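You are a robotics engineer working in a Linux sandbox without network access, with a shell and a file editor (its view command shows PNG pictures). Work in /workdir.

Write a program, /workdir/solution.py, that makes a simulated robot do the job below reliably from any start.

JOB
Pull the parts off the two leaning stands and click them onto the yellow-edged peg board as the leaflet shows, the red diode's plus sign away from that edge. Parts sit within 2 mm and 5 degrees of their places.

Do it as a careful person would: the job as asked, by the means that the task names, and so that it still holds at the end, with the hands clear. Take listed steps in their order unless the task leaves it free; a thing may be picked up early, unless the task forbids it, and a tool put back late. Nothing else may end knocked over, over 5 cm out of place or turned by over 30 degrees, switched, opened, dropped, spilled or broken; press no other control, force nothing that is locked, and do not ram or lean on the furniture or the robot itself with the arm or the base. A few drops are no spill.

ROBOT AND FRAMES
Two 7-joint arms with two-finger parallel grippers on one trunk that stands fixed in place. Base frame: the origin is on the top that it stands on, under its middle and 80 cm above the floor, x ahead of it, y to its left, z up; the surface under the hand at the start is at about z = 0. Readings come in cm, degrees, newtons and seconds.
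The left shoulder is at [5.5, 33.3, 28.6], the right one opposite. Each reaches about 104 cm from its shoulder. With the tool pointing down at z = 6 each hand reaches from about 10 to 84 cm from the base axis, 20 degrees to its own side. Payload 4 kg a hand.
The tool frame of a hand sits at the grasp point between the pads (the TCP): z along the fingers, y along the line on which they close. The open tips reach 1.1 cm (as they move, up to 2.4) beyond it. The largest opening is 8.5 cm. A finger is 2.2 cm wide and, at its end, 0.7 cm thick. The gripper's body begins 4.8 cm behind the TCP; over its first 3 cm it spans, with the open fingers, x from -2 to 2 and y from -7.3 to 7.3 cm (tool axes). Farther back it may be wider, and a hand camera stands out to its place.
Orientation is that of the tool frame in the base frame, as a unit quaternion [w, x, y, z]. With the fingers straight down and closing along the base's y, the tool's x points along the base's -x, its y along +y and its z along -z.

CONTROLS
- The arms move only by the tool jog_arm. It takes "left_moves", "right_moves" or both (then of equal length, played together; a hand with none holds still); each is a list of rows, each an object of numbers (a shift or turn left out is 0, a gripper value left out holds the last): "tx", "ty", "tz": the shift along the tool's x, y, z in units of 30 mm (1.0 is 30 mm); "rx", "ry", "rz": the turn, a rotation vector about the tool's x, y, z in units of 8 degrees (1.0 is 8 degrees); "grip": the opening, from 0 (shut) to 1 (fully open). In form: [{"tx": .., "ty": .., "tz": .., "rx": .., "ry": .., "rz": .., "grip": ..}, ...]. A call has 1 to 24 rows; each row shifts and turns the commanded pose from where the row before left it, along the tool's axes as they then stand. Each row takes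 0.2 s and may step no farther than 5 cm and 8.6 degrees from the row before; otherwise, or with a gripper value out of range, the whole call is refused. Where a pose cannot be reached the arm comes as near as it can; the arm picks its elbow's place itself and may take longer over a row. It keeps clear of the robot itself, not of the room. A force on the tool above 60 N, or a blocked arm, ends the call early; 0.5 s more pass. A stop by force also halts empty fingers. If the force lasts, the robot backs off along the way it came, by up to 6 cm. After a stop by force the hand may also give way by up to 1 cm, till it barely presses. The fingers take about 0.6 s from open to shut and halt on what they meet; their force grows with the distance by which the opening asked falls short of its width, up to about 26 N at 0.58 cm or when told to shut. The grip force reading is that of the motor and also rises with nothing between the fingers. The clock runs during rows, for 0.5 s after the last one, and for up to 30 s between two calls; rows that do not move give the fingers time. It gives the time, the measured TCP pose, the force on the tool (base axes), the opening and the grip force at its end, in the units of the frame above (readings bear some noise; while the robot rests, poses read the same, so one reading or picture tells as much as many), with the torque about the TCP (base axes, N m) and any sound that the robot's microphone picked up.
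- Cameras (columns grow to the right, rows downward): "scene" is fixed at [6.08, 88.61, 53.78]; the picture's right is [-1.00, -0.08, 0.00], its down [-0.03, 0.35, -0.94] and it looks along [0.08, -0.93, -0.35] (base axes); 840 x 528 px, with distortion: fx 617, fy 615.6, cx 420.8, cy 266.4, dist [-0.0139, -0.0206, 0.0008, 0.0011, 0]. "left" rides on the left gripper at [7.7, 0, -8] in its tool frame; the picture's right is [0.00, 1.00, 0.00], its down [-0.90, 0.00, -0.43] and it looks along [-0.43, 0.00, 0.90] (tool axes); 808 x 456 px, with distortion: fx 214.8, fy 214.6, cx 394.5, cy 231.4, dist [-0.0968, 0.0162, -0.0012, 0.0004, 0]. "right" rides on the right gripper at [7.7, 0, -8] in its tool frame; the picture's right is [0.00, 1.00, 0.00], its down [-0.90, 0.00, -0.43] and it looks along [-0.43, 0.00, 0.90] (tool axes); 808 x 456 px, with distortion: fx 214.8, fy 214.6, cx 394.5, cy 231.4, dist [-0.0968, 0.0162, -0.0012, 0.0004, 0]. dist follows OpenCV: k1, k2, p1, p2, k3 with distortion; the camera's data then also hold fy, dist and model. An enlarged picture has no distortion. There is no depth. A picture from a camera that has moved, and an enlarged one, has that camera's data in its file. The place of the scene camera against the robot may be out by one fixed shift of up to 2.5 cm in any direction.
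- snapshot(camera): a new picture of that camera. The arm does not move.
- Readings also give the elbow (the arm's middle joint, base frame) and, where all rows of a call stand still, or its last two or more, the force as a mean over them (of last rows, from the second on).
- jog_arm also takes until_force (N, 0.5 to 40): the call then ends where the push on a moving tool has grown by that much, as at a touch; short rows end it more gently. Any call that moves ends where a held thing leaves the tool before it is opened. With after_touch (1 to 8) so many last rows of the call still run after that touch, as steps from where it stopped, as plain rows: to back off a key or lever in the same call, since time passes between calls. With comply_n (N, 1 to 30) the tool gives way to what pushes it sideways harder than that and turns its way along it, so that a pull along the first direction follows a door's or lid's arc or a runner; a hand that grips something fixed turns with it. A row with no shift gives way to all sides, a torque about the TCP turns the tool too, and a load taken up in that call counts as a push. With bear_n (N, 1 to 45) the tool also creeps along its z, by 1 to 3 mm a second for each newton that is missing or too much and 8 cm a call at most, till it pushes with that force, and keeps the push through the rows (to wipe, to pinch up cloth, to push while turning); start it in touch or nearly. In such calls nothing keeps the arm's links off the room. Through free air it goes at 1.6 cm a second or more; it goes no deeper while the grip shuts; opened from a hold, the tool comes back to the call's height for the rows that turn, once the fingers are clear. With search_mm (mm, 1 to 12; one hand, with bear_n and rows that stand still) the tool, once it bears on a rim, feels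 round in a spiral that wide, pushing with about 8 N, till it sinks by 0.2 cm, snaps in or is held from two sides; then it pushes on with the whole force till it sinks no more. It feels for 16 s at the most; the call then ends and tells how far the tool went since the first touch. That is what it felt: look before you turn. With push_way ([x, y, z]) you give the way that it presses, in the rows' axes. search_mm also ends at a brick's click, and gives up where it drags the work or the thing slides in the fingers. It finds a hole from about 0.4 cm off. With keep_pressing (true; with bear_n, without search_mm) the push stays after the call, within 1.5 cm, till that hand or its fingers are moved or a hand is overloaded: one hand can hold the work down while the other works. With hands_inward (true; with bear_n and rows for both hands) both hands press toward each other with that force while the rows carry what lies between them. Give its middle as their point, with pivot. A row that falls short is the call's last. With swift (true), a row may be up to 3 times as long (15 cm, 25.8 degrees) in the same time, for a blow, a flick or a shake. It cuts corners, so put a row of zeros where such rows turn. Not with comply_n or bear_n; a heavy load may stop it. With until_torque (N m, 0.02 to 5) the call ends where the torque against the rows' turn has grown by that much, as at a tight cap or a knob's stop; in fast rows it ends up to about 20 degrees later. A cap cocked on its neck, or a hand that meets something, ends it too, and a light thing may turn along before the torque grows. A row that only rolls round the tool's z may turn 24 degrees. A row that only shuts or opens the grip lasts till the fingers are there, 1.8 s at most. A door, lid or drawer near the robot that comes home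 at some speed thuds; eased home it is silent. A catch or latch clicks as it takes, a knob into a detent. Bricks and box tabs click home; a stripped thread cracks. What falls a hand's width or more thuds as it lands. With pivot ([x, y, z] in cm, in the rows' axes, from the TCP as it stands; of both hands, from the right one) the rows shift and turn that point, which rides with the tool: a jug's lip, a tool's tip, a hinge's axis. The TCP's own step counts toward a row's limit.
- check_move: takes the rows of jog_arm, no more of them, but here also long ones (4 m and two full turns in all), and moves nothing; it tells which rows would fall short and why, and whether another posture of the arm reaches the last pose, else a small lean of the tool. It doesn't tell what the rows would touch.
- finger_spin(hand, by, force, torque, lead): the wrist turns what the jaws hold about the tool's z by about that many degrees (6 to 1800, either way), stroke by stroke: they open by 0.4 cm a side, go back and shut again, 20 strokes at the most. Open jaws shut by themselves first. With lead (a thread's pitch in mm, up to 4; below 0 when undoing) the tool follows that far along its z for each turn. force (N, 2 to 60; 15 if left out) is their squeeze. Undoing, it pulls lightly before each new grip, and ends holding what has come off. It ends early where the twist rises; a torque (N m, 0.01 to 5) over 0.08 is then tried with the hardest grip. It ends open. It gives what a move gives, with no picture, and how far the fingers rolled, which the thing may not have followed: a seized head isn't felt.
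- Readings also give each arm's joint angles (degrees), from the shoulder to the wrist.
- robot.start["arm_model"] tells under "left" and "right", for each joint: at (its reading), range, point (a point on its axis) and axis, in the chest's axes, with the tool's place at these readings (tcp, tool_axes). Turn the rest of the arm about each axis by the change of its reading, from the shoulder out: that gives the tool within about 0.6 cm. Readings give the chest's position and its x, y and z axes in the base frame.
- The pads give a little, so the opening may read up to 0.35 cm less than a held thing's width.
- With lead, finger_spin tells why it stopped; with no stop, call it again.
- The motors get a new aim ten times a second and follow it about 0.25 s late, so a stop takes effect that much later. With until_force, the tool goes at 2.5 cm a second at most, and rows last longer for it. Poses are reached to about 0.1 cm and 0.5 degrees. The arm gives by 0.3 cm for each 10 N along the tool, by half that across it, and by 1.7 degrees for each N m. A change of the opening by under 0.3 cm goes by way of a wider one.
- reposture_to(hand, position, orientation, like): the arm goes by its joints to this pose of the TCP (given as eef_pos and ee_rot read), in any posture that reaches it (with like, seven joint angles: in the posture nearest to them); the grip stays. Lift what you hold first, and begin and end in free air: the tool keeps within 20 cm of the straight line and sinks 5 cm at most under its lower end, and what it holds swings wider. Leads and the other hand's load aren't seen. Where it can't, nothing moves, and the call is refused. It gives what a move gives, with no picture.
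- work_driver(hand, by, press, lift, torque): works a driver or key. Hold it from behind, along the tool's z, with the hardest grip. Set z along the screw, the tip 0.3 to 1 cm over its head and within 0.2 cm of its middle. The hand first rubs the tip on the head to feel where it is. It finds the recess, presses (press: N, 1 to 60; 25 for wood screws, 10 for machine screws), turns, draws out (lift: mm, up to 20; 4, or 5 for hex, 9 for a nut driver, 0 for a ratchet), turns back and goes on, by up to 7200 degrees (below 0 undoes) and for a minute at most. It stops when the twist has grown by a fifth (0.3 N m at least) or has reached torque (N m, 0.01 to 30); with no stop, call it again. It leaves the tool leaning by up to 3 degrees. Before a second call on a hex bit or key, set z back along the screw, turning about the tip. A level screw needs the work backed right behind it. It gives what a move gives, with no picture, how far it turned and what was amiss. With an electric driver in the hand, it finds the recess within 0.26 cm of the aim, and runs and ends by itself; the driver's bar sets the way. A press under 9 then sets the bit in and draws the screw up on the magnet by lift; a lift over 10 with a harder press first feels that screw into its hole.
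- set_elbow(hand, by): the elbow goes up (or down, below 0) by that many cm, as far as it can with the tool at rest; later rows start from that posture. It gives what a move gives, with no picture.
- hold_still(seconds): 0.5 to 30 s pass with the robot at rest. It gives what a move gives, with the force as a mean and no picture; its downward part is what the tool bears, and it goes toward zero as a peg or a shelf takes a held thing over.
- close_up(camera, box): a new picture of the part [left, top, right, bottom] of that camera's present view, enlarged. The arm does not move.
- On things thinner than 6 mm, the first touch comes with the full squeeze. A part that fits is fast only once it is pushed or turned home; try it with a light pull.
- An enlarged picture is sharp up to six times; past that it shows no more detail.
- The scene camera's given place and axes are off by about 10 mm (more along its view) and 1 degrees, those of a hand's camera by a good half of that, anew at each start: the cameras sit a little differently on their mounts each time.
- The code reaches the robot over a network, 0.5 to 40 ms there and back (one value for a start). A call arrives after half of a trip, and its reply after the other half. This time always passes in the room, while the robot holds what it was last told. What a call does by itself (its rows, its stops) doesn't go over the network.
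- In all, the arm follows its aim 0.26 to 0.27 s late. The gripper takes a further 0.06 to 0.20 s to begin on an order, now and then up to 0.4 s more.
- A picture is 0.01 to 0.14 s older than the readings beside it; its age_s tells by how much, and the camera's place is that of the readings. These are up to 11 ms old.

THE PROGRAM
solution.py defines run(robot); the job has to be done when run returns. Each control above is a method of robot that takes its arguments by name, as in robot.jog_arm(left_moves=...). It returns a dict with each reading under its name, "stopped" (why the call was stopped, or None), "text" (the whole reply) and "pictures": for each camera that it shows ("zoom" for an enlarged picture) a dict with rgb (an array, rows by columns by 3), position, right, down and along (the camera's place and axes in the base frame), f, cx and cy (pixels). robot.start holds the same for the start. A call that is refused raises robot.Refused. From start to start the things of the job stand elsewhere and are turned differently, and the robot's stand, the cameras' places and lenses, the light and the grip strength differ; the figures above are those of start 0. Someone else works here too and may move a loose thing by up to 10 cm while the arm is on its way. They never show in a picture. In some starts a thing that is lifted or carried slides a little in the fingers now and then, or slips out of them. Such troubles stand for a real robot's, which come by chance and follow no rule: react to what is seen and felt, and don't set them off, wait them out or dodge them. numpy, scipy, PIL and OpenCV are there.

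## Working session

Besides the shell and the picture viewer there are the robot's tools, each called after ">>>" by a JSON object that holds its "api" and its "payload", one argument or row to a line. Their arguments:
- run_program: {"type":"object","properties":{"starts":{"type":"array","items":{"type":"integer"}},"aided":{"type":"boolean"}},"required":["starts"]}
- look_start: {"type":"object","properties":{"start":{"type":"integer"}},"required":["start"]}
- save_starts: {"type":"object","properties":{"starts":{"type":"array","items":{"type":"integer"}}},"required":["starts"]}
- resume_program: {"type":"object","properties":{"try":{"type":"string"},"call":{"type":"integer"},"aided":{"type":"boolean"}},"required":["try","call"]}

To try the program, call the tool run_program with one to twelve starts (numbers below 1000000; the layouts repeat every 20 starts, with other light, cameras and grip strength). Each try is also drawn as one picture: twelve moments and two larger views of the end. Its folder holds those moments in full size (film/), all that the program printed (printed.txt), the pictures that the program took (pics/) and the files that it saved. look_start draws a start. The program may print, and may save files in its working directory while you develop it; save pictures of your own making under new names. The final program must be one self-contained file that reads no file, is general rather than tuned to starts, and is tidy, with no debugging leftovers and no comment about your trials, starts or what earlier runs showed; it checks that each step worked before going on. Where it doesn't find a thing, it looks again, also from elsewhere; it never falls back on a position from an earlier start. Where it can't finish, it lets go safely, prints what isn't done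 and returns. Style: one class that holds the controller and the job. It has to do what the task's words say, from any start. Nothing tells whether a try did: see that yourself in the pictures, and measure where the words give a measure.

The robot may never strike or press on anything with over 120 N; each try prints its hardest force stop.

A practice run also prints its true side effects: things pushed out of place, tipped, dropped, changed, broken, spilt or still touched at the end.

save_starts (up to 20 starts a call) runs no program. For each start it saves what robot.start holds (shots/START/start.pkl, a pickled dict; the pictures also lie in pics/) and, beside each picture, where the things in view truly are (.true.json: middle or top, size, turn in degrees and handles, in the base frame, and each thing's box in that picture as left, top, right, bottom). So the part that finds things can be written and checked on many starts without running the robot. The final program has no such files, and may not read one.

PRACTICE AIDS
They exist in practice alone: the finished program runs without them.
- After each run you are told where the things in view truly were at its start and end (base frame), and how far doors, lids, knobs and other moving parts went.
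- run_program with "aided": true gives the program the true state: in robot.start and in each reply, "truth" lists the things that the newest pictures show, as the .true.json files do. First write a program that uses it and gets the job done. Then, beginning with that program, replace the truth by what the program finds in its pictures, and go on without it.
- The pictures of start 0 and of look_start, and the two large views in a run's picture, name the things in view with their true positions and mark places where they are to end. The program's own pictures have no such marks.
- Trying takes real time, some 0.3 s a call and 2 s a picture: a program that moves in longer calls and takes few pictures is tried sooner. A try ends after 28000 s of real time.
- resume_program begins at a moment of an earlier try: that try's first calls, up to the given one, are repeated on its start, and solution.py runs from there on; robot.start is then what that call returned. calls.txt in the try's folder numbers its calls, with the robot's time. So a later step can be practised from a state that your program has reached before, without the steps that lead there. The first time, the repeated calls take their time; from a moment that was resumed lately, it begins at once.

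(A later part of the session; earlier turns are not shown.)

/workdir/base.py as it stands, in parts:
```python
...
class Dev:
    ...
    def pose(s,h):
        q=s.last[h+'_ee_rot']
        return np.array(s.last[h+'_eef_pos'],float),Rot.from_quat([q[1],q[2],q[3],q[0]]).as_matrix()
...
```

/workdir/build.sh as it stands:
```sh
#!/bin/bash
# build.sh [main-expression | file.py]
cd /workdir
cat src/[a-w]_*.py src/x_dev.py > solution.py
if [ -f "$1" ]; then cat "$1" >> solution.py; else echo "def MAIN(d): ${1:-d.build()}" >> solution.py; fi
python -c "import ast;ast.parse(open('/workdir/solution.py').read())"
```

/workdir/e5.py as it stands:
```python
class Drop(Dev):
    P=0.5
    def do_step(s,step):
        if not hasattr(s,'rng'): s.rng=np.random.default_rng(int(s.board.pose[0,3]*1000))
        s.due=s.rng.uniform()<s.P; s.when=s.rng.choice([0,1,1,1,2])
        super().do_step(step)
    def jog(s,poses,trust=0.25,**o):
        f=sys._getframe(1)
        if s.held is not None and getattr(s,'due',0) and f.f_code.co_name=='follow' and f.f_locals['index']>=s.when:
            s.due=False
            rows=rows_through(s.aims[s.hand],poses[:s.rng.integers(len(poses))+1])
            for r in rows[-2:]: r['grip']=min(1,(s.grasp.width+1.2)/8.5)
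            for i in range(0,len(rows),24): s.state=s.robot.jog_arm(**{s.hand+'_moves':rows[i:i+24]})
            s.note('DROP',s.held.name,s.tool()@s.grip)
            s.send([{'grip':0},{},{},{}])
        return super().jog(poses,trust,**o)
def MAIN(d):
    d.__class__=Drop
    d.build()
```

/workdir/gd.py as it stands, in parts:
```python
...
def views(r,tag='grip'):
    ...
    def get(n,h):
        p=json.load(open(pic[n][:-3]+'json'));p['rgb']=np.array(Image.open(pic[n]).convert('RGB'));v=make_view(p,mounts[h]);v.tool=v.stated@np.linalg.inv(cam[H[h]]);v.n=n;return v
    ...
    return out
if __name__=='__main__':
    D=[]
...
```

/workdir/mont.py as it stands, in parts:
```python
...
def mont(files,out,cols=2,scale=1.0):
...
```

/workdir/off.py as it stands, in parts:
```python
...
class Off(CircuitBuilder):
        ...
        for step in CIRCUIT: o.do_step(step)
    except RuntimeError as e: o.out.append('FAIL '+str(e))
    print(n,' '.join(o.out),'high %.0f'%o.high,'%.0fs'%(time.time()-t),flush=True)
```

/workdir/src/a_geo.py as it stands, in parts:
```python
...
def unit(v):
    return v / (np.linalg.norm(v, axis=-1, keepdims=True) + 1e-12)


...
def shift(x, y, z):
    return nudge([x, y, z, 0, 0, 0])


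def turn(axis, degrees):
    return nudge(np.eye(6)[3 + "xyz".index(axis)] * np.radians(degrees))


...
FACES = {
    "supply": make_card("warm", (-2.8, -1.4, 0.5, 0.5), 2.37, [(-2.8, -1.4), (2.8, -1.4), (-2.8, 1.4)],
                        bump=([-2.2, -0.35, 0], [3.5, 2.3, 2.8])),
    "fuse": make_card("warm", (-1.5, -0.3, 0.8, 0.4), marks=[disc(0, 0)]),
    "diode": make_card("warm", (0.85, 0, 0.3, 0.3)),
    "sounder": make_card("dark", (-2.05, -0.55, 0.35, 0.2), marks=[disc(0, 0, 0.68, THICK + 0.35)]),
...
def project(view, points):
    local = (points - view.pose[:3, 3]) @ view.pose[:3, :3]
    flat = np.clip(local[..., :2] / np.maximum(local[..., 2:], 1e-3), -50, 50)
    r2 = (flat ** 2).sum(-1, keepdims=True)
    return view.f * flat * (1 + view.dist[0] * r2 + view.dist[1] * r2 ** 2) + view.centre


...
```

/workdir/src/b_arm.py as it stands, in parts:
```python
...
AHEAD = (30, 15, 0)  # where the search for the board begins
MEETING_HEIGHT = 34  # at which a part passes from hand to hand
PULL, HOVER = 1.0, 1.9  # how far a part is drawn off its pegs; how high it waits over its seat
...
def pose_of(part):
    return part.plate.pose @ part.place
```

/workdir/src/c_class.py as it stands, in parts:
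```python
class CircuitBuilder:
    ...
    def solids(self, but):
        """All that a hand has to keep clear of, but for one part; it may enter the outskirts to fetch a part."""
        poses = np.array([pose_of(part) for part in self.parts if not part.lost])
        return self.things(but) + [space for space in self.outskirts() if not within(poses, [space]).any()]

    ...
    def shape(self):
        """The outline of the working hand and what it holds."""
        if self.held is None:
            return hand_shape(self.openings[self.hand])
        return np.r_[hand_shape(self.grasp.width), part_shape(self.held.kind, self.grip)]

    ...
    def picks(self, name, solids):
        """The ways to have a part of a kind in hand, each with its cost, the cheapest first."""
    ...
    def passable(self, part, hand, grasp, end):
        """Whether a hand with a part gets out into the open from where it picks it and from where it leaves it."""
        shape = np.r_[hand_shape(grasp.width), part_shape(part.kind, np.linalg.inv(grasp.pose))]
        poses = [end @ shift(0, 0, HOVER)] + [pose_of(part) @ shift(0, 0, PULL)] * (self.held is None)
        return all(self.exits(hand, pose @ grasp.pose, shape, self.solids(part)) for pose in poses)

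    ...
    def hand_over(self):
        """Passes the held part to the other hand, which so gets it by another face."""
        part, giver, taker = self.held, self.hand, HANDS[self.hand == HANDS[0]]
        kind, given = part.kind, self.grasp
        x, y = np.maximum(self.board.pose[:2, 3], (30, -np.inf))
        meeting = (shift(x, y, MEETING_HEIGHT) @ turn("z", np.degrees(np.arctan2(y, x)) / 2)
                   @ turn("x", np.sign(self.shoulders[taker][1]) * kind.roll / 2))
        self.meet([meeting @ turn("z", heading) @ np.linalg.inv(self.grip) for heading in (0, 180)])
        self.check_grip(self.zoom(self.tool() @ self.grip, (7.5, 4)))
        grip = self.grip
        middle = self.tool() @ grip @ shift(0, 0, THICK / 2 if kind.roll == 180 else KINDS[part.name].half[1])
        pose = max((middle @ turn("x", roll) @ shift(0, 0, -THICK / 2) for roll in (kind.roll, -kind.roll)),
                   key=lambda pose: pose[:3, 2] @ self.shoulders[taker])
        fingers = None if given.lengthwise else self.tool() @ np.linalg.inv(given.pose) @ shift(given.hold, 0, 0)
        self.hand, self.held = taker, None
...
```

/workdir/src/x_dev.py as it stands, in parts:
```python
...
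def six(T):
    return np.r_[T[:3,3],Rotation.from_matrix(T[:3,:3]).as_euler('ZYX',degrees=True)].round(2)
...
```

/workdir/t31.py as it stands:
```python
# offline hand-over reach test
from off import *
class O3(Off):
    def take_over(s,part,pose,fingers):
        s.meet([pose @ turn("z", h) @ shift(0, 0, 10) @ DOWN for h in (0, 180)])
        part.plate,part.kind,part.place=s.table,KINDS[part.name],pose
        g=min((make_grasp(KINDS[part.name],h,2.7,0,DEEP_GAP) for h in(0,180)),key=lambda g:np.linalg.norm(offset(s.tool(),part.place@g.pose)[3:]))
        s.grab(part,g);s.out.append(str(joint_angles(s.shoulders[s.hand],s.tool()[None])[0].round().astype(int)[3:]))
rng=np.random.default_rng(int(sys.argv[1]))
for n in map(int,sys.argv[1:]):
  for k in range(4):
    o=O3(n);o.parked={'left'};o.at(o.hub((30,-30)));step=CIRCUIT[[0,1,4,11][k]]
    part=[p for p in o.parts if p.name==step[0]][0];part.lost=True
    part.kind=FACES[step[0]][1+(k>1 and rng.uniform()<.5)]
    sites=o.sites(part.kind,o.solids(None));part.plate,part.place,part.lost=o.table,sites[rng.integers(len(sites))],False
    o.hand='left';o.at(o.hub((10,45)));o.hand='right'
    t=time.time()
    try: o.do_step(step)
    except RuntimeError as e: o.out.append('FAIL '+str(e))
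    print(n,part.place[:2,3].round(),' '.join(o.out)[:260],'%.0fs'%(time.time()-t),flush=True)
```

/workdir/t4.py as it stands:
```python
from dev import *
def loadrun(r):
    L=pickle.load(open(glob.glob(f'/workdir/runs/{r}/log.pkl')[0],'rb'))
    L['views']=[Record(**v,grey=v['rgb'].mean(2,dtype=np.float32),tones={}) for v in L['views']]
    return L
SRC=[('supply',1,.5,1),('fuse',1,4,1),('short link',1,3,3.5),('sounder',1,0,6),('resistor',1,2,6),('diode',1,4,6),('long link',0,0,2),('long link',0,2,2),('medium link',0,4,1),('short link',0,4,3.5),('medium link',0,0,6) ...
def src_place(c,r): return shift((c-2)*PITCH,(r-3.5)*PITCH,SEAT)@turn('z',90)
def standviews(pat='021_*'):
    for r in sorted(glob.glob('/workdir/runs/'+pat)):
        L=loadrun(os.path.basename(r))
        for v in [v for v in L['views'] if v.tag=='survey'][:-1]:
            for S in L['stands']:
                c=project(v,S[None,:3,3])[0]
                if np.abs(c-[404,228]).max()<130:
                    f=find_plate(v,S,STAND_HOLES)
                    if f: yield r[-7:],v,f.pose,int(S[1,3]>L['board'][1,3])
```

```bash
cd /workdir && python - <<'E'
p='src/c_class.py';s=open(p).read()
a='''        x, y = np.maximum(self.board.pose[:2, 3], (30, -np.inf))
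        meeting = (shift(x, y, MEETING_HEIGHT) @ turn("z", np.degrees(np.arctan2(y, x)) / 2)
'''
b='''        x, y = MEETING_DISTANCE, self.board.pose[1, 3]
        meeting = (shift(x, y, MEETING_HEIGHT) @ turn("z", np.degrees(np.arctan2(y, x)) / 2)
'''
assert a in s
open(p,'w').write(s.replace(a,b))
p='src/b_arm.py';s=open(p).read()
open(p,'w').write(s.replace("MEETING_HEIGHT = 34  # at which","MEETING_DISTANCE, MEETING_HEIGHT = 39, 34  # at which"))
E
cat > t32.py <<'E'
from off import *
o=Off(11);print(six(o.leaflet),[six(s.pose) for s in o.stands])
part=[p for p in o.parts if p.name=='short link'][0]
for f in (0,1,2):
  part.kind=FACES['short link'][f]
  for h in (0,60,90,120):
    part.plate,part.place=o.table,shift(42.5,38,0)@turn('z',h)
    P=o.picks('short link',o.solids(None));print(f,h,len(P),len(o.picks('short link',o.solids(part))),[(round(c),h,g.key,o.passable(p,h,g,pose_of(p))) for c,p,h,g in P[:2]])
E
python t32.py
```

```text
[ 45.06  27.06   0.   -88.     0.    62.  ] [array([ 25.14,   9.06,   8.6 , -86.  ,   0.  ,  38.  ]), array([ 30.1,  53. ,   8.6, -98. ,   0. ,  38. ])]
0 0 1 1 [(68, 'right', (180, 0, 46), True)]
0 60 14 14 [(19, 'right', (180, 0, 36), True), (33, 'right', (180, 0, 46), True)]
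0 90 0 0 []
0 120 2 2 [(106, 'right', (90, 0, 46), True), (181, 'right', (270, 0, -42), True)]
1 0 2 2 [(131, 'right', (180, -1.35, 46), True), (160, 'right', (0, -1.35, -42), True)]
1 60 0 0 []
1 90 0 0 []
1 120 0 0 []
2 0 2 2 [(76, 'right', (180, -1.35, 46), True), (106, 'right', (0, -1.35, -42), True)]
2 60 14 14 [(78, 'right', (180, -1.35, 24), True), (91, 'left', (180, -1.35, 24), True)]
2 90 0 0 []
2 120 2 2 [(106, 'right', (90, 0, 46), True), (181, 'right', (270, 0, -42), True)]
```

```bash
cd /workdir && sed -i 's/P=0.5/P=0.6/' e5.py && ./build.sh e5.py && python t31.py 0 | cut -c1-120
```

```text
0 [-7. -6.] sup:r0=0 [137 -83  91  78] sup:l0o=84>T(15,-2) sup:lL-12=31 7s
0 [ 3. -8.] fus:r0=0 [127 -84  92  71] fus:l0o=92>T(20,3) fus:l0=3 6s
0 [0. 8.] lon:r-12=0 [114 -50  65  10] lon:l0o=103>T(20,3) lon:l0=2 5s
0 [7. 8.] sho:rL24=0 [107 -49  66  10] sho:l0o=102>T(20,3) sho:r0=4 6s
```

>>> {"api": "run_program", "payload": {
  "starts": [132,133,134,135,136,137,138,139,141,144]
}}

```text
start 132: the program ran to its end; ended at 2270 s after 1351 calls; force stops 0; side effects: none; picture: runs/036_start132/film.png
truly, at the start (base frame, cm): yellow-edged peg board middle [35.8, 9.4, 0.8], turned -91.0 degrees; supply block middle [16.3, 33.3, 5.4], turned -89.0 degrees; fuse card middle [16.9, 23.5, 4.8], turned 1.0 degrees; sounder card middle [27.7, 34.9, 13.5], turned 1.0 degrees; resistor card middle [27.8, 29.3, 13.5], turned 1.0 degrees; long link middle [23.5, -10.4, 6.5], turned 8.0 degrees; medium link middle [32.3, -9.1, 13.4], turned 8.0 degrees; diode card middle [27.9, 23.7, 13.5], turned 1.0 degrees; long link middle [24.3, -15.9, 6.5], turned 8.0 degrees; medium link middle [33.1, -14.6, 13.4], turned 8.0 degrees; medium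 link middle [22.9, -21.8, 4.8], turned 8.0 degrees; medium link middle [33.8, -20.2, 13.4], turned 8.0 degrees; short link middle [22.4, 26.4, 9.1], turned 1.0 degrees; short link middle [28.4, -21.0, 9.1], turned 8.0 degrees; link stand middle [28.0, -15.4, 7.8], turned -82.0 degrees; fan middle [33.5, 50.6, 4.0], turned to -0.0 degrees (shut 0.0, open 360.0)
truly, at the end (base frame, cm): yellow-edged peg board middle [34.8, 8.9, 0.8], turned -90.0 degrees; supply block middle [29.5, 15.9, 2.5], turned -90.0 degrees; fuse card middle [26.7, 6.0, 1.7], turned -90.0 degrees; sounder card middle [35.1, 6.1, 1.8], turned 0.0 degrees; resistor card middle [29.6, 0.5, 1.8], turned 0.0 degrees; long link middle [43.5, 8.9, 1.7], turned 90.0 degrees; medium link middle [40.8, 0.5, 1.7], turned 180.0 degrees; diode card middle [27.9, 23.7, 13.5], turned 1.0 degrees; long link middle [21.2, 4.1, 0.5], turned -87.0 degrees; medium link middle [26.7, 11.6, 2.4], turned -90.0 degrees; medium link middle [22.9, -21.7, 4.8], turned 8.0 degrees; medium link middle [33.8, -20.2, 13.4], turned 8.0 degrees; short link middle [22.4, 26.4, 9.1], turned 1.0 degrees; short link middle [28.4, -21.0, 9.1], turned 8.0 degrees; battery block middle [27.9, 63.2, 1.6], turned -90.0 degrees; fan switch module middle [25.1, 59.0, 1.6], turned -90.0 degrees
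truly, parts that move: fan turns from 0 (shut) to 360 (open) degrees: -0 at the start, -0 to -0 on the way, -0 at the end; fan switch slides from 0 (shut) to 6 (open) mm: 0 at the start, 0 to 0 on the way, 0 at the end
Stopped: the long link could not be put on (no long link can be brought to its seat). Not on the board: long link, diode, medium link, medium link, short link, short link.

start 133: the program ran to its end; ended at 1739 s after 1079 calls; force stops 0; side effects: none; picture: runs/036_start133/film.png
truly, at the start (base frame, cm): yellow-edged peg board middle [31.2, 8.0, 0.8], turned -84.0 degrees; supply block middle [28.8, 33.3, 5.4], turned -93.0 degrees; fuse card middle [28.9, 23.4, 4.8], turned -3.0 degrees; sounder card middle [40.4, 34.2, 13.5], turned -3.0 degrees; resistor card middle [40.1, 28.6, 13.5], turned -3.0 degrees; long link middle [34.0, -7.3, 6.5], turned -2.0 degrees; medium link middle [42.8, -7.5, 13.4], turned -2.0 degrees; diode card middle [39.9, 23.0, 13.5], turned -3.0 degrees; long link middle [33.8, -12.8, 6.5], turned -2.0 degrees; medium link middle [42.6, -13.1, 13.4], turned -2.0 degrees; medium link middle [31.5, -18.4, 4.8], turned -2.0 degrees; medium link middle [42.5, -18.7, 13.4], turned -2.0 degrees; short link middle [34.5, 26.0, 9.1], turned -3.0 degrees; short link middle [37.0, -18.5, 9.1], turned -2.0 degrees; link stand middle [37.5, -13.0, 7.8], turned -92.0 degrees; leaflet middle [61.4, 6.5, 13.3], turned -96.0 degrees
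truly, at the end (base frame, cm): yellow-edged peg board middle [31.1, 7.9, 0.8], turned -85.0 degrees; supply block middle [25.2, 14.4, 2.5], turned -85.0 degrees; fuse card middle [23.3, 4.4, 1.7], turned -85.0 degrees; sounder card middle [31.7, 5.1, 1.8], turned 6.0 degrees; resistor card middle [26.6, -1.0, 1.8], turned 6.0 degrees; long link middle [39.8, 8.7, 1.7], turned -85.0 degrees; medium link middle [37.8, 0.1, 1.7], turned 5.0 degrees; diode card middle [32.2, -0.5, 2.5], turned -175.0 degrees; long link middle [33.7, 13.7, 2.4], turned -175.0 degrees; medium link middle [22.8, 9.9, 2.4], turned -85.0 degrees; medium link middle [37.3, 5.6, 2.4], turned -174.0 degrees; medium link middle [26.1, 4.6, 2.4], turned -176.0 degrees; short link middle [23.7, 0.2, 2.4], turned -85.0 degrees; short link middle [40.4, 1.7, 2.4], turned -85.0 degrees; battery block middle [27.9, 63.2, 1.6], turned -90.0 degrees; fan switch module middle [25.1, 59.0, 1.6], turned -90.0 degrees
truly, parts that move: fan switch slides from 0 (shut) to 6 (open) mm: 0 at the start, 0 to 0 on the way, 0 at the end

start 134: the program ran to its end; ended at 1481 s after 765 calls; force stops 0; side effects: none; picture: runs/036_start134/film.png
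truly, at the start (base frame, cm): yellow-edged peg board middle [30.9, 30.8, 0.8], turned -90.0 degrees; supply block middle [21.2, 56.3, 5.4], turned -90.0 degrees; fuse card middle [21.6, 46.5, 4.8], turned 0.0 degrees; sounder card middle [32.7, 57.6, 13.5], turned 0.0 degrees; resistor card middle [32.6, 52.0, 13.5], turned 0.0 degrees; long link middle [26.9, 16.9, 6.5], turned -6.0 degrees; medium link middle [35.6, 16.0, 13.4], turned -6.0 degrees; diode card middle [32.6, 46.4, 13.5], turned 0.0 degrees; long link middle [26.3, 11.4, 6.5], turned -6.0 degrees; medium link middle [35.0, 10.4, 13.4], turned -6.0 degrees; medium link middle [23.5, 6.0, 4.8], turned -6.0 degrees; medium link middle [34.5, 4.9, 13.4], turned -6.0 degrees; short link middle [27.1, 49.2, 9.1], turned 0.0 degrees; short link middle [29.0, 5.4, 9.1], turned -6.0 degrees; leaflet middle [54.1, 37.1, 13.3], turned -88.0 degrees; link stand middle [29.9, 11.0, 7.8], turned -96.0 degrees
truly, at the end (base frame, cm): yellow-edged peg board middle [31.0, 30.9, 0.8], turned -90.0 degrees; supply block middle [25.7, 37.8, 2.5], turned -90.0 degrees; fuse card middle [22.9, 28.0, 1.7], turned -90.0 degrees; sounder card middle [31.3, 28.1, 1.8], turned 0.0 degrees; resistor card middle [25.7, 22.4, 1.8], turned 0.0 degrees; long link middle [26.9, 16.9, 6.5], turned -6.0 degrees; medium link middle [31.2, 18.4, 1.6], turned -50.0 degrees; diode card middle [32.6, 46.4, 13.5], turned 0.0 degrees; long link middle [39.7, 30.9, 1.7], turned -90.0 degrees; medium link middle [36.9, 22.5, 1.7], turned 0.0 degrees; medium link middle [23.5, 6.0, 4.8], turned -6.0 degrees; medium link middle [34.5, 4.9, 13.4], turned -6.0 degrees; short link middle [27.1, 49.2, 9.1], turned 0.0 degrees; short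 link middle [29.0, 5.4, 9.1], turned -6.0 degrees; fan middle [28.5, 75.6, 4.0], turned to -0.0 degrees (shut 0.0, open 360.0); three-stud link middle [25.7, 67.2, 1.6], turned -90.0 degrees
truly, parts that move: fan turns from 0 (shut) to 360 (open) degrees: -0 at the start, -0 to -0 on the way, -0 at the end; slide switch slides from 0 (shut) to 6 (open) mm: 0 at the start, 0 to 0 on the way, 0 at the end
Stopped: the medium link is nowhere to be seen. Not on the board: medium link, long link, diode, medium link, medium link, short link, short link.

start 135: the program ran to its end; ended at 2530 s after 1242 calls; force stops 0; side effects: none; picture: runs/036_start135/film.png
truly, at the start (base frame, cm): yellow-edged peg board middle [22.5, 31.3, 0.8], turned -90.0 degrees; supply block middle [19.6, 55.7, 5.4], turned -95.0 degrees; fuse card middle [19.2, 45.9, 4.8], turned -5.0 degrees; sounder card middle [31.2, 56.1, 13.5], turned -5.0 degrees; resistor card middle [30.7, 50.5, 13.5], turned -5.0 degrees; long link middle [26.1, 15.1, 6.5], turned 8.0 degrees; medium link middle [34.8, 16.3, 13.4], turned 8.0 degrees; diode card middle [30.2, 44.9, 13.5], turned -5.0 degrees; long link middle [26.9, 9.5, 6.5], turned 8.0 degrees; medium link middle [35.6, 10.7, 13.4], turned 8.0 degrees; medium link middle [25.5, 3.7, 4.8], turned 8.0 degrees; medium link middle [36.4, 5.2, 13.4], turned 8.0 degrees; short link middle [25.0, 48.2, 9.1], turned -5.0 degrees; short link middle [30.9, 4.4, 9.1], turned 8.0 degrees; link stand middle [30.5, 10.0, 7.8], turned -82.0 degrees; red diode module middle [54.3, -11.4, 15.3], turned 180.0 degrees
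truly, at the end (base frame, cm): yellow-edged peg board middle [22.5, 31.3, 0.8], turned -90.0 degrees; supply block middle [17.2, 38.3, 2.5], turned -90.0 degrees; fuse card middle [14.4, 28.5, 1.7], turned -90.0 degrees; sounder card middle [22.8, 28.4, 1.8], turned 0.0 degrees; resistor card middle [17.2, 22.9, 1.8], turned 0.0 degrees; long link middle [31.2, 31.2, 1.7], turned -90.0 degrees; medium link middle [14.4, 34.1, 2.4], turned -90.0 degrees; diode card middle [32.7, 42.9, 1.1], turned -5.0 degrees; long link middle [25.6, 36.8, 2.4], turned 180.0 degrees; medium link middle [35.6, 10.7, 13.4], turned 8.0 degrees; medium link middle [28.4, 22.8, 1.7], turned 180.0 degrees; medium link middle [36.4, 5.2, 13.4], turned 8.0 degrees; short link middle [25.0, 48.2, 9.1], turned -5.0 degrees; short link middle [30.9, 4.4, 9.1], turned 8.0 degrees; fan middle [23.5, 75.6, 4.0], turned to -0.0 degrees (shut 0.0, open 360.0); three-stud link middle [20.7, 67.2, 1.6], turned -90.0 degrees
truly, parts that move: slide switch slides from 0 (shut) to 6 (open) mm: 0 at the start, 0 to 0 on the way, 0 at the end; fan turns from 0 (shut) to 360 (open) degrees: -0 at the start, -0 to -0 on the way, -0 at the end; speed knob turns from 0 (shut) to 180 (open) degrees: -0 at the start, -0 to -0 on the way, -0 at the end
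Stopped: the diode could not be put on (no diode can be brought to its seat). Not on the board: diode, medium link, medium link, short link, short link.

start 136: the program ran to its end; ended at 1905 s after 1186 calls; force stops 0; side effects: none; picture: runs/036_start136/film.png
truly, at the start (base frame, cm): yellow-edged peg board middle [34.7, 7.4, 0.8], turned -92.0 degrees; supply block middle [21.8, 33.3, 5.4], turned -94.0 degrees; fuse card middle [21.7, 23.5, 4.8], turned -4.0 degrees; sounder card middle [33.4, 34.0, 13.5], turned -4.0 degrees; resistor card middle [33.0, 28.4, 13.5], turned -4.0 degrees; long link middle [34.0, -8.2, 6.5], turned 0.0 degrees; medium link middle [42.8, -8.2, 13.4], turned 0.0 degrees; diode card middle [32.7, 22.8, 13.5], turned -4.0 degrees; long link middle [34.0, -13.8, 6.5], turned 0.0 degrees; medium link middle [42.8, -13.8, 13.4], turned 0.0 degrees; medium link middle [31.8, -19.4, 4.8], turned 0.0 degrees; medium link middle [42.8, -19.4, 13.4], turned 0.0 degrees; short link middle [27.4, 25.9, 9.1], turned -4.0 degrees; short link middle [37.3, -19.4, 9.1], turned 0.0 degrees; link stand middle [37.7, -13.8, 7.8], turned -90.0 degrees; three-stud link middle [52.5, 43.0, 0.9], turned -93.0 degrees
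truly, at the end (base frame, cm): yellow-edged peg board middle [34.2, 6.7, 0.8], turned -94.0 degrees; supply block middle [29.4, 14.0, 2.5], turned -94.0 degrees; fuse card middle [25.9, 4.4, 1.7], turned -93.0 degrees; sounder card middle [34.3, 3.9, 1.8], turned -4.0 degrees; resistor card middle [28.4, -1.3, 1.8], turned -4.0 degrees; long link middle [37.6, 12.1, 2.4], turned 176.0 degrees; medium link middle [42.9, -4.8, 0.8], turned -4.0 degrees; diode card middle [34.0, -1.7, 2.5], turned 176.0 degrees; long link middle [42.9, 6.2, 1.7], turned -94.0 degrees; medium link middle [42.9, -13.8, 13.4], turned 0.0 degrees; medium link middle [26.3, 10.0, 2.4], turned 86.0 degrees; medium link middle [39.6, -2.0, 1.7], turned 176.0 degrees; short link middle [27.4, 25.9, 9.1], turned -4.0 degrees; short link middle [37.3, -19.4, 9.1], turned 0.0 degrees; fan switch middle [25.1, 59.3, 2.4], slid to 0.0 (shut 0.0, open 0.6); battery block middle [27.9, 63.2, 1.6], turned -90.0 degrees
truly, parts that move: fan switch slides from 0 (shut) to 6 (open) mm: 0 at the start, 0 to 0 on the way, 0 at the end; speed knob turns from 0 (shut) to 180 (open) degrees: -0 at the start, -0 to -0 on the way, -0 at the end; push button slides from 0 (shut) to 2 (open) mm: -0 at the start, -0 to -0 on the way, -0 at the end
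Stopped: the medium link could not be put on (no medium link can be brought to its seat). Not on the board: medium link, medium link, short link, short link.

start 137: the program ran to its end; ended at 1118 s after 457 calls; force stops 0; side effects: none; picture: runs/036_start137/film.png
truly, at the start (base frame, cm): yellow-edged peg board middle [30.5, 5.0, 0.8], turned -92.0 degrees; supply block middle [20.0, 29.8, 5.4], turned -84.0 degrees; fuse card middle [21.5, 20.1, 4.8], turned 6.0 degrees; sounder card middle [31.3, 32.4, 13.5], turned 6.0 degrees; resistor card middle [31.9, 26.8, 13.5], turned 6.0 degrees; long link middle [32.5, -10.2, 6.5], turned 3.0 degrees; medium link middle [41.3, -9.7, 13.4], turned 3.0 degrees; diode card middle [32.5, 21.2, 13.5], turned 6.0 degrees; long link middle [32.8, -15.8, 6.5], turned 3.0 degrees; medium link middle [41.6, -15.3, 13.4], turned 3.0 degrees; medium link middle [30.9, -21.5, 4.8], turned 3.0 degrees; medium link middle [41.9, -20.9, 13.4], turned 3.0 degrees; short link middle [26.7, 23.5, 9.1], turned 6.0 degrees; short link middle [36.4, -21.2, 9.1], turned 3.0 degrees; link stand middle [36.5, -15.6, 7.8], turned -87.0 degrees; module stand middle [26.8, 26.3, 7.8], turned -84.0 degrees
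truly, at the end (base frame, cm): yellow-edged peg board middle [30.5, 5.0, 0.8], turned -92.0 degrees; supply block middle [29.7, 17.8, 2.1], turned 94.0 degrees; fuse card middle [21.5, 20.1, 4.8], turned 6.0 degrees; sounder card middle [31.3, 32.4, 13.5], turned 6.0 degrees; resistor card middle [31.9, 26.8, 13.5], turned 6.0 degrees; long link middle [32.5, -10.2, 6.5], turned 3.0 degrees; medium link middle [41.3, -9.7, 13.4], turned 3.0 degrees; diode card middle [32.5, 21.3, 13.5], turned 6.0 degrees; long link middle [32.8, -15.8, 6.5], turned 3.0 degrees; medium link middle [41.6, -15.3, 13.4], turned 3.0 degrees; medium link middle [30.9, -21.5, 4.8], turned 3.0 degrees; medium link middle [41.9, -20.9, 13.4], turned 3.0 degrees; short link middle [26.7, 23.5, 9.1], turned 6.0 degrees; short link middle [36.4, -21.2, 9.1], turned 3.0 degrees; fan switch middle [25.1, 59.3, 2.4], slid to 0.0 (shut 0.0, open 0.6); battery block middle [27.9, 63.2, 1.6], turned -90.0 degrees
truly, parts that move: fan switch slides from 0 (shut) to 6 (open) mm: 0 at the start, 0 to 0 on the way, 0 at the end
Stopped: the supply is nowhere to be seen. Not on the board: supply, fuse, sounder, resistor, long link, medium link, medium link, long link, diode, medium link, medium link, short link, short link.

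start 138: the program ran to its end; ended at 2478 s after 1361 calls; force stops 0; side effects: none; picture: runs/036_start138/film.png
truly, at the start (base frame, cm): yellow-edged peg board middle [32.1, 5.4, 0.8], turned -93.0 degrees; supply block middle [24.4, 31.8, 5.4], turned -97.0 degrees; fuse card middle [23.7, 22.1, 4.8], turned -7.0 degrees; sounder card middle [35.9, 31.9, 13.5], turned -7.0 degrees; resistor card middle [35.2, 26.3, 13.5], turned -7.0 degrees; long link middle [27.4, -9.5, 6.5], turned 5.0 degrees; medium link middle [36.2, -8.8, 13.4], turned 5.0 degrees; diode card middle [34.6, 20.7, 13.5], turned -7.0 degrees; long link middle [27.8, -15.1, 6.5], turned 5.0 degrees; medium link middle [36.6, -14.3, 13.4], turned 5.0 degrees; medium link middle [26.1, -20.8, 4.8], turned 5.0 degrees; medium link middle [37.1, -19.9, 13.4], turned 5.0 degrees; short link middle [29.5, 24.2, 9.1], turned -7.0 degrees; short link middle [31.6, -20.4, 9.1], turned 5.0 degrees; link stand middle [31.5, -14.8, 7.8], turned -85.0 degrees; three-stud link middle [52.5, 43.0, 0.9], turned -93.0 degrees
truly, at the end (base frame, cm): yellow-edged peg board middle [32.1, 5.5, 0.8], turned -92.0 degrees; supply block middle [27.1, 12.7, 2.5], turned -92.0 degrees; fuse card middle [24.0, 3.0, 1.7], turned -92.0 degrees; sounder card middle [32.4, 2.7, 1.8], turned -2.0 degrees; resistor card middle [26.6, -2.7, 1.8], turned -2.0 degrees; long link middle [35.5, 11.0, 2.4], turned -2.0 degrees; medium link middle [24.2, 8.6, 2.4], turned 88.0 degrees; diode card middle [32.2, -2.9, 2.5], turned 178.0 degrees; long link middle [40.9, 5.2, 1.7], turned 88.0 degrees; medium link middle [38.0, 2.5, 2.4], turned 178.0 degrees; medium link middle [26.8,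 2.9, 2.4], turned -2.0 degrees; medium link middle [37.8, -3.1, 1.7], turned -2.0 degrees; short link middle [23.8, -1.2, 2.4], turned 88.0 degrees; short link middle [40.6, -1.8, 2.4], turned 88.0 degrees; battery block middle [27.9, 63.2, 1.6], turned -90.0 degrees; fan switch module middle [25.1, 59.0, 1.6], turned -90.0 degrees
truly, parts that move: fan switch slides from 0 (shut) to 6 (open) mm: 0 at the start, 0 to 0 on the way, 0 at the end; fan turns from 0 (shut) to 360 (open) degrees: -0 at the start, -0 to -0 on the way, -0 at the end; slide switch slides from 0 (shut) to 6 (open) mm: 0 at the start, 0 to 0 on the way, 0 at the end

start 139: the program ran to its end; ended at 10494 s after 4622 calls; force stops 0; side effects: none; picture: runs/036_start139/film.png
truly, at the start (base frame, cm): yellow-edged peg board middle [32.5, 6.3, 0.8], turned -90.0 degrees; supply block middle [26.1, 30.4, 5.4], turned -90.0 degrees; fuse card middle [26.6, 20.6, 4.8], turned 0.0 degrees; sounder card middle [37.6, 31.7, 13.5], turned 0.0 degrees; resistor card middle [37.6, 26.1, 13.5], turned 0.0 degrees; long link middle [18.3, -7.7, 6.5], turned -1.0 degrees; medium link middle [27.1, -7.8, 13.4], turned -1.0 degrees; diode card middle [37.6, 20.5, 13.5], turned 0.0 degrees; long link middle [18.2, -13.3, 6.5], turned -1.0 degrees; medium link middle [27.1, -13.4, 13.4], turned -1.0 degrees; medium link middle [16.0, -18.9, 4.8], turned -1.0 degrees; medium link middle [27.0, -19.0, 13.4], turned -1.0 degrees; short link middle [32.1, 23.4, 9.1], turned 0.0 degrees; short link middle [21.5, -19.0, 9.1], turned -1.0 degrees; module stand middle [32.5, 26.2, 7.8], turned -90.0 degrees; link stand middle [21.9, -13.4, 7.8], turned -91.0 degrees
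truly, at the end (base frame, cm): yellow-edged peg board middle [32.2, 6.0, 0.8], turned -88.0 degrees; supply block middle [26.6, 12.8, 2.5], turned -88.0 degrees; fuse card middle [29.9, 17.1, 1.1], turned -3.0 degrees; sounder card middle [37.6, 31.7, 13.5], turned 0.0 degrees; resistor card middle [37.6, 26.1, 13.5], turned 0.0 degrees; long link middle [18.3, -7.7, 6.5], turned -1.0 degrees; medium link middle [27.1, -7.8, 13.4], turned -1.0 degrees; diode card middle [37.6, 20.5, 13.5], turned 0.0 degrees; long link middle [18.2, -13.3, 6.5], turned -1.0 degrees; medium link middle [27.1, -13.4, 13.4], turned -1.0 degrees; medium link middle [16.0, -18.9, 4.8], turned -1.0 degrees; medium link middle [27.0, -19.0, 13.4], turned -1.0 degrees; short link middle [32.1, 23.4, 9.1], turned 0.0 degrees; short link middle [21.5, -19.0, 9.1], turned -1.0 degrees; battery block middle [27.9, 63.2, 1.6], turned -90.0 degrees; fan switch module middle [25.1, 59.0, 1.6], turned -90.0 degrees
truly, parts that move: fan switch slides from 0 (shut) to 6 (open) mm: 0 at the start, 0 to 0 on the way, 0 at the end; supply switch turns from -12 (shut) to 12 (open) degrees: 12 at the start, 12 to 12 on the way, 12 at the end; fan turns from 0 (shut) to 360 (open) degrees: -0 at the start, -0 to -0 on the way, -0 at the end; speed knob turns from 0 (shut) to 180 (open) degrees: -0 at the start, -0 to -0 on the way, -0 at the end
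Stopped: the fuse could not be put on (no fuse can be brought to its seat). Not on the board: fuse, sounder, resistor, long link, medium link, medium link, long link, diode, medium link, medium link, short link, short link.

start 141: the program ran to its end; ended at 3382 s after 1850 calls; force stops 0; side effects: none; picture: runs/036_start141/film.png
truly, at the start (base frame, cm): yellow-edged peg board middle [36.3, 36.5, 0.8], turned -89.0 degrees; supply block middle [18.2, 61.1, 5.4], turned -89.0 degrees; fuse card middle [18.8, 51.3, 4.8], turned 1.0 degrees; sounder card middle [29.7, 62.6, 13.5], turned 1.0 degrees; resistor card middle [29.7, 57.0, 13.5], turned 1.0 degrees; long link middle [18.2, 19.6, 6.5], turned 7.0 degrees; medium link middle [27.0, 20.7, 13.4], turned 7.0 degrees; diode card middle [29.9, 51.4, 13.5], turned 1.0 degrees; long link middle [18.9, 14.0, 6.5], turned 7.0 degrees; medium link middle [27.7, 15.1, 13.4], turned 7.0 degrees; medium link middle [17.4, 8.2, 4.8], turned 7.0 degrees; medium link middle [28.4, 9.6, 13.4], turned 7.0 degrees; short link middle [24.3, 54.2, 9.1], turned 1.0 degrees; short link middle [22.9, 8.9, 9.1], turned 7.0 degrees; red diode module middle [64.3, -6.4, 15.3], turned 180.0 degrees; two-stud link middle [46.5, 1.0, 0.8], turned -34.0 degrees
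truly, at the end (base frame, cm): yellow-edged peg board middle [36.3, 36.5, 0.8], turned -89.0 degrees; supply block middle [30.9, 43.5, 2.5], turned -90.0 degrees; fuse card middle [28.2, 33.6, 1.7], turned -89.0 degrees; sounder card middle [36.6, 33.7, 1.8], turned 1.0 degrees; resistor card middle [31.1, 28.1, 1.8], turned 1.0 degrees; long link middle [39.3, 42.2, 2.4], turned -179.0 degrees; medium link middle [31.0, 33.7, 2.4], turned 1.0 degrees; diode card middle [36.7, 28.1, 2.5], turned -179.0 degrees; long link middle [45.0, 36.7, 1.7], turned 91.0 degrees; medium link middle [42.2, 33.8, 2.4], turned 1.0 degrees; medium link middle [28.2, 39.2, 2.4], turned -89.0 degrees; medium link middle [42.3, 28.2, 1.7], turned 0.0 degrees; short link middle [28.3, 29.4, 2.4], turned 91.0 degrees; short link middle [45.1, 29.7, 2.4], turned -89.0 degrees; module stand middle [24.6, 57.0, 7.8], turned -89.0 degrees; reed switch module middle [25.1, 72.2, 1.6], turned -90.0 degrees
truly, parts that move: slide switch slides from 0 (shut) to 6 (open) mm: 0 at the start, 0 to 0 on the way, 0 at the end; supply switch turns from -12 (shut) to 12 (open) degrees: 12 at the start, 12 to 12 on the way, 12 at the end; speed knob turns from 0 (shut) to 180 (open) degrees: -0 at the start, -0 to -0 on the way, -0 at the end

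start 144: the program ran to its end; ended at 2282 s after 1256 calls; force stops 0; side effects: none; picture: runs/036_start144/film.png
truly, at the start (base frame, cm): yellow-edged peg board middle [23.2, 25.6, 0.8], turned 95.0 degrees; supply block middle [16.7, 50.7, 5.4], turned -86.0 degrees; fuse card middle [17.8, 40.9, 4.8], turned 4.0 degrees; sounder card middle [28.1, 52.8, 13.5], turned 4.0 degrees; resistor card middle [28.4, 47.2, 13.5], turned 4.0 degrees; long link middle [15.2, 10.1, 6.5], turned 5.0 degrees; medium link middle [24.0, 10.9, 13.4], turned 5.0 degrees; diode card middle [28.8, 41.6, 13.5], turned 4.0 degrees; long link middle [15.7, 4.6, 6.5], turned 5.0 degrees; medium link middle [24.5, 5.3, 13.4], turned 5.0 degrees; medium link middle [13.9, -1.2, 4.8], turned 5.0 degrees; medium link middle [24.9, -0.3, 13.4], turned 5.0 degrees; short link middle [23.1, 44.1, 9.1], turned 4.0 degrees; short link middle [19.4, -0.8, 9.1], turned 5.0 degrees; three-stud link middle [47.5, 63.0, 0.9], turned -93.0 degrees; link stand middle [19.3, 4.9, 7.8], turned -85.0 degrees
truly, at the end (base frame, cm): yellow-edged peg board middle [23.1, 25.6, 0.8], turned 95.0 degrees; supply block middle [29.0, 19.0, 2.5], turned 94.0 degrees; fuse card middle [30.9, 29.0, 1.7], turned 95.0 degrees; sounder card middle [22.6, 28.4, 1.8], turned -175.0 degrees; resistor card middle [27.7, 34.4, 1.8], turned -175.0 degrees; long link middle [14.4, 24.9, 1.7], turned -85.0 degrees; medium link middle [16.5, 33.5, 1.7], turned 4.0 degrees; diode card middle [22.1, 33.9, 2.5], turned 5.0 degrees; long link middle [20.5, 19.7, 2.4], turned -175.0 degrees; medium link middle [31.4, 23.5, 2.4], turned 95.0 degrees; medium link middle [28.1, 28.8, 2.4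], turned 5.0 degrees; medium link middle [17.0, 27.9, 2.4], turned 5.0 degrees; short link middle [23.2, 44.1, 9.1], turned 3.0 degrees; short link middle [18.0, 13.2, 0.5], turned 30.0 degrees; fan middle [28.5, 70.6, 4.0], turned to -0.0 degrees (shut 0.0, open 360.0); speed knob middle [20.1, 73.4, 2.5], turned to -0.0 degrees (shut 0.0, open 180.0)
truly, parts that move: fan turns from 0 (shut) to 360 (open) degrees: -0 at the start, -0 to -0 on the way, -0 at the end; speed knob turns from 0 (shut) to 180 (open) degrees: -0 at the start, -0 to -0 on the way, -0 at the end; fan switch slides from 0 (shut) to 6 (open) mm: 0 at the start, 0 to 0 on the way, 0 at the end
Stopped: the short link could not be put on (no short link can be brought to its seat). Not on the board: short link, short link.
```

```bash
cd /workdir; for s in 132 133 134 135 136 137 138 139 141 144; do f=runs/036_start$s/log.txt; echo "== $s drops $(grep -c DROP $f) slips $(grep -c slipped $f) found $(grep -c FOUND $f) flips $(grep -c 'plan flip' $f) $(grep -o 'real [0-9]* s' $f)"; done; for s in 132 134 135 136 137 139 144; do echo "== $s"; f=runs/036_start$s/log.txt; n=$(grep -n DROP $f | tail -1 | cut -d: -f1); tail -n +$n $f | grep -E "DROP|TROUBLE|FOUND|plan|SEARCH" | sed -E 's/(\.[0-9]{2})[0-9]+/\1/g; s/ +/ /g; s/\[ /[/g; s/^\[([0-9]+) [0-9]+ (.)\]/\1\2/; s/SEARCH ([a-z ]+) \[[^]]*\]/SEARCH/; s/RuntimeError//' | cut -c1-110 | awk '{k=$0; sub(/^[^ ]+ /,"",k); if (c[k]++<1) print}' | head -9; done
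```

```text
== 132 drops 6 slips 10 found 11 flips 4 real 4372 s
== 133 drops 8 slips 8 found 10 flips 0 real 3198 s
== 134 drops 3 slips 3 found 2 flips 0 real 2791 s
== 135 drops 3 slips 3 found 4 flips 0 real 4445 s
== 136 drops 8 slips 8 found 9 flips 1 real 3467 s
== 137 drops 1 slips 1 found 0 flips 0 real 2404 s
== 138 drops 8 slips 8 found 8 flips 2 real 4433 s
== 139 drops 1 slips 1 found 7 flips 6 real 16037 s
== 141 drops 9 slips 9 found 11 flips 4 real 5499 s
== 144 drops 7 slips 8 found 8 flips 1 real 4162 s
== 132
1074l DROP long link [33.92 7.75 11.04 129.91 4.9 -8.24]
1075l TROUBLE ('the long link has slipped out of the fingers')
1102l SEARCH 0.77 90 [33.92 7.76 2. 121.27 8.1 -2.67]
1118l FOUND 0.71 90 [33.92 7.72 2.05 121.3 8.25 -1.5 ] None
1118l plan flip 4 right (180, 0, 0)
1159l plan ('long link', 1, 4, 1, 90) 104 left (180, np.float64(-2.67), 0) [39.08 8.34 34.41 8.11 -0.44 -45.28
1169l plan ('long link', 1, 4, 1, 90) 2 left (180, 0, 0) [20. 3. 0. -90. 0. 0.] 
1195l TROUBLE ('the long link does not go into its seat')
1214l plan ('long link', 1, 4, 1, 90) 41 left (180, 0, 0) [19.91 3.16 0.3 -89.99 -0.62 0.09] 
== 134
406r DROP medium link [32.43 18.99 13.75 -6.26 -38.2 0.23]
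407r TROUBLE ('the medium link has slipped out of the fingers')
431r SEARCH 0.33 90 [42.21 25.83 15.89 2.8 -3.46 2.38]
446r SEARCH 0.40 90 [41.89 18.72 19.74 -121.73 -32.65 54.62]
462r SEARCH 0.39 90 [31.57 18.57 0.65 -50.26 6.16 -7.84]
477r SEARCH 0.0 90 [32.91 20.29 23.99 88.28 2.61 -45.17]
491r SEARCH 0.0 0 [22.83 33.59 2.37 -80.32 -24.68 -9.62]
506r SEARCH 0.0 0 [23.02 35.19 8.95 -92.58 -22.42 10.49]
521r SEARCH 0.31 90 [30.36 18.87 1.23 135.66 -18.23 -6.06]
== 135
639l DROP diode [30.55 40.47 16.62 -38.56 -38.87 22.48]
640l TROUBLE ('the diode has slipped out of the fingers')
669l SEARCH 0.52 180 [39.02 41.89 -0.13 0.07 0.1 -0.96]
698l SEARCH 0.37 180 [17.93 64.43 0.62 179.92 1.83 -18.18]
714l SEARCH 0.47 180 [39.98 41.92 -0.32 -179.95 0.18 7.66]
747l SEARCH 0.53 180 [38.95 41.88 -0.05 -0.31 -1.51 0.19]
778l SEARCH 0.48 180 [34.01 45.82 0.74 86.05 4.47 26.98]
809l SEARCH 0.52 180 [16.76 42.3 -0.26 0.04 -0.16 -5.88]
846l SEARCH 0.45 180 [9.43 42.07 -0.1 -179.91 -0.14 -24.38]
== 136
1075l DROP medium link [42.45 -4.67 15.34 14.29 -34.36 -8.43]
1076l TROUBLE ('the medium link has slipped out of the fingers')
1101l SEARCH 0.85 0 [42.96 -4.53 0.45 175.33 0.48 -30.21]
1117l FOUND 0.83 0 [42.97 -4.49 0.57 -4.64 0.09 41.53] None
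1117l TROUBLE ('no medium link can be brought to its seat')
== 137
95r DROP supply [28.38 12.03 14.29 -2.05 0.05 0.13]
96r TROUBLE ('the supply has slipped out of the fingers')
116r SEARCH 0.39 0 [18.36 2.85 0.57 88. 0.61 5.57]
133r SEARCH 0.41 0 [18.3 0.04 0.49 88.21 1.13 0.38]
148r SEARCH 0.56 0 [18.37 9.77 1.22 88. 0.12 18.57]
179r SEARCH 0.33 180 [29.77 17.64 1.58 -1.26 -4.82 12.17]
195r SEARCH 0.25 180 [33.62 17.14 0.81 178.67 -2.74 -22.13]
209r SEARCH 0.33 180 [29.03 18.17 1.85 -1.73 -0.76 9.35]
224r SEARCH 0.41 180 [24.96 12.94 1.1 -1.84 -1.22 -10.07]
== 139
130r DROP fuse [26.17 18.09 8.65 -0.28 -38.07 0.09]
131r TROUBLE ('the fuse has slipped out of the fingers')
151r SEARCH 0.45 180 [37.84 18.09 -0.24 0.25 -2.32 -19.36]
181r SEARCH 0.45 180 [25.06 42.31 1.25 89.69 1.97 1.57]
211r SEARCH 0.34 180 [26.42 18.09 0.78 178.16 10.43 7.87]
226r SEARCH 0.45 180 [28.09 -7.7 0.64 0.17 -1.01 -38.14]
256r SEARCH 0.49 180 [0.13 16.97 -0.17 0.33 0.53 -5.39]
284r SEARCH 0.58 180 [38.18 17.73 0.6 0.33 0.08 21.43]
313r SEARCH 0.54 180 [38.44 20.35 0.54 -0.06 -0.22 -7.36]
== 144
1144r DROP short link [17.72 14.42 10.65 -47.09 -17.06 20.86]
1145r TROUBLE ('the short link has slipped out of the fingers')
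1172r SEARCH 0.91 0 [18.14 13.09 0.14 30.21 0.07 -9.86]
1188r FOUND 0.87 0 [18.18 13.07 0.11 30.12 -1.01 -11.12] None
1188r TROUBLE ('no short link can be brought to its seat')
```

```bash
cd /workdir && cat > t33.py <<'E'
from gd import *
C={132:(21.2,4.1,.5),134:(31.2,18.4,1.6),135:(32.7,42.9,1.1),136:(42.9,-4.8,.8),137:(29.7,17.8,2.1),139:(29.9,17.1,1.1),144:(18,13.2,.5)}
def cands(s,first=None):
    r='036_start%d'%s;get,lines,calls=views(r)
    n0=[n for n,h,t in lines if t.startswith('DROP')][-1] if s!=132 else 1195
    hand={}
    for n,h,t in lines: hand[n]=h
    out=[]
    for n in [n for n in calls if n0<n<n0+330]:
        h=hand[max(k for k in hand if k<=n)]
        try: v=get(n,h)
        except Exception: continue
        px=project(v,np.array([C[s]]))[0];H,W=v.rgb.shape[:2]
        d=np.array(C[s])-v.pose[:3,3]
        if 60<px[0]<W-60 and 60<px[1]<H-60 and d@v.pose[:3,2]>0: out.append((v,px,np.linalg.norm(d),unit(d)))
    return out
if __name__=='__main__':
  ims=[]
  for s in C:
    o=cands(s);side=np.sign(C[s][1]-loadrun('036_start%d'%s)['board'][1,3])
    o.sort(key=lambda x:-(x[0].f[0]/x[2]/30+2*min(x[3][1]*side,.3)))
    for v,px,d,u in (o[0],o[min(2,len(o)-1)]):
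        k=v.f[0]/d*8;im=cv2.getRectSubPix(v.rgb[...,::-1].copy(),(int(2*k),int(2*k)),tuple(map(float,px)));im=cv2.resize(im,(300,300),interpolation=cv2.INTER_CUBIC)
        im=(255*(im/255.)**.7).astype(np.uint8);cv2.putText(im,'%d %d'%(s,v.n),(5,20),0,.6,(0,255,255),2);ims.append(im)
  mont(ims,'v/a.png',5)
E
time python t33.py
```

```text
real	0m12.698s
user	0m11.504s
sys	0m0.791s
```

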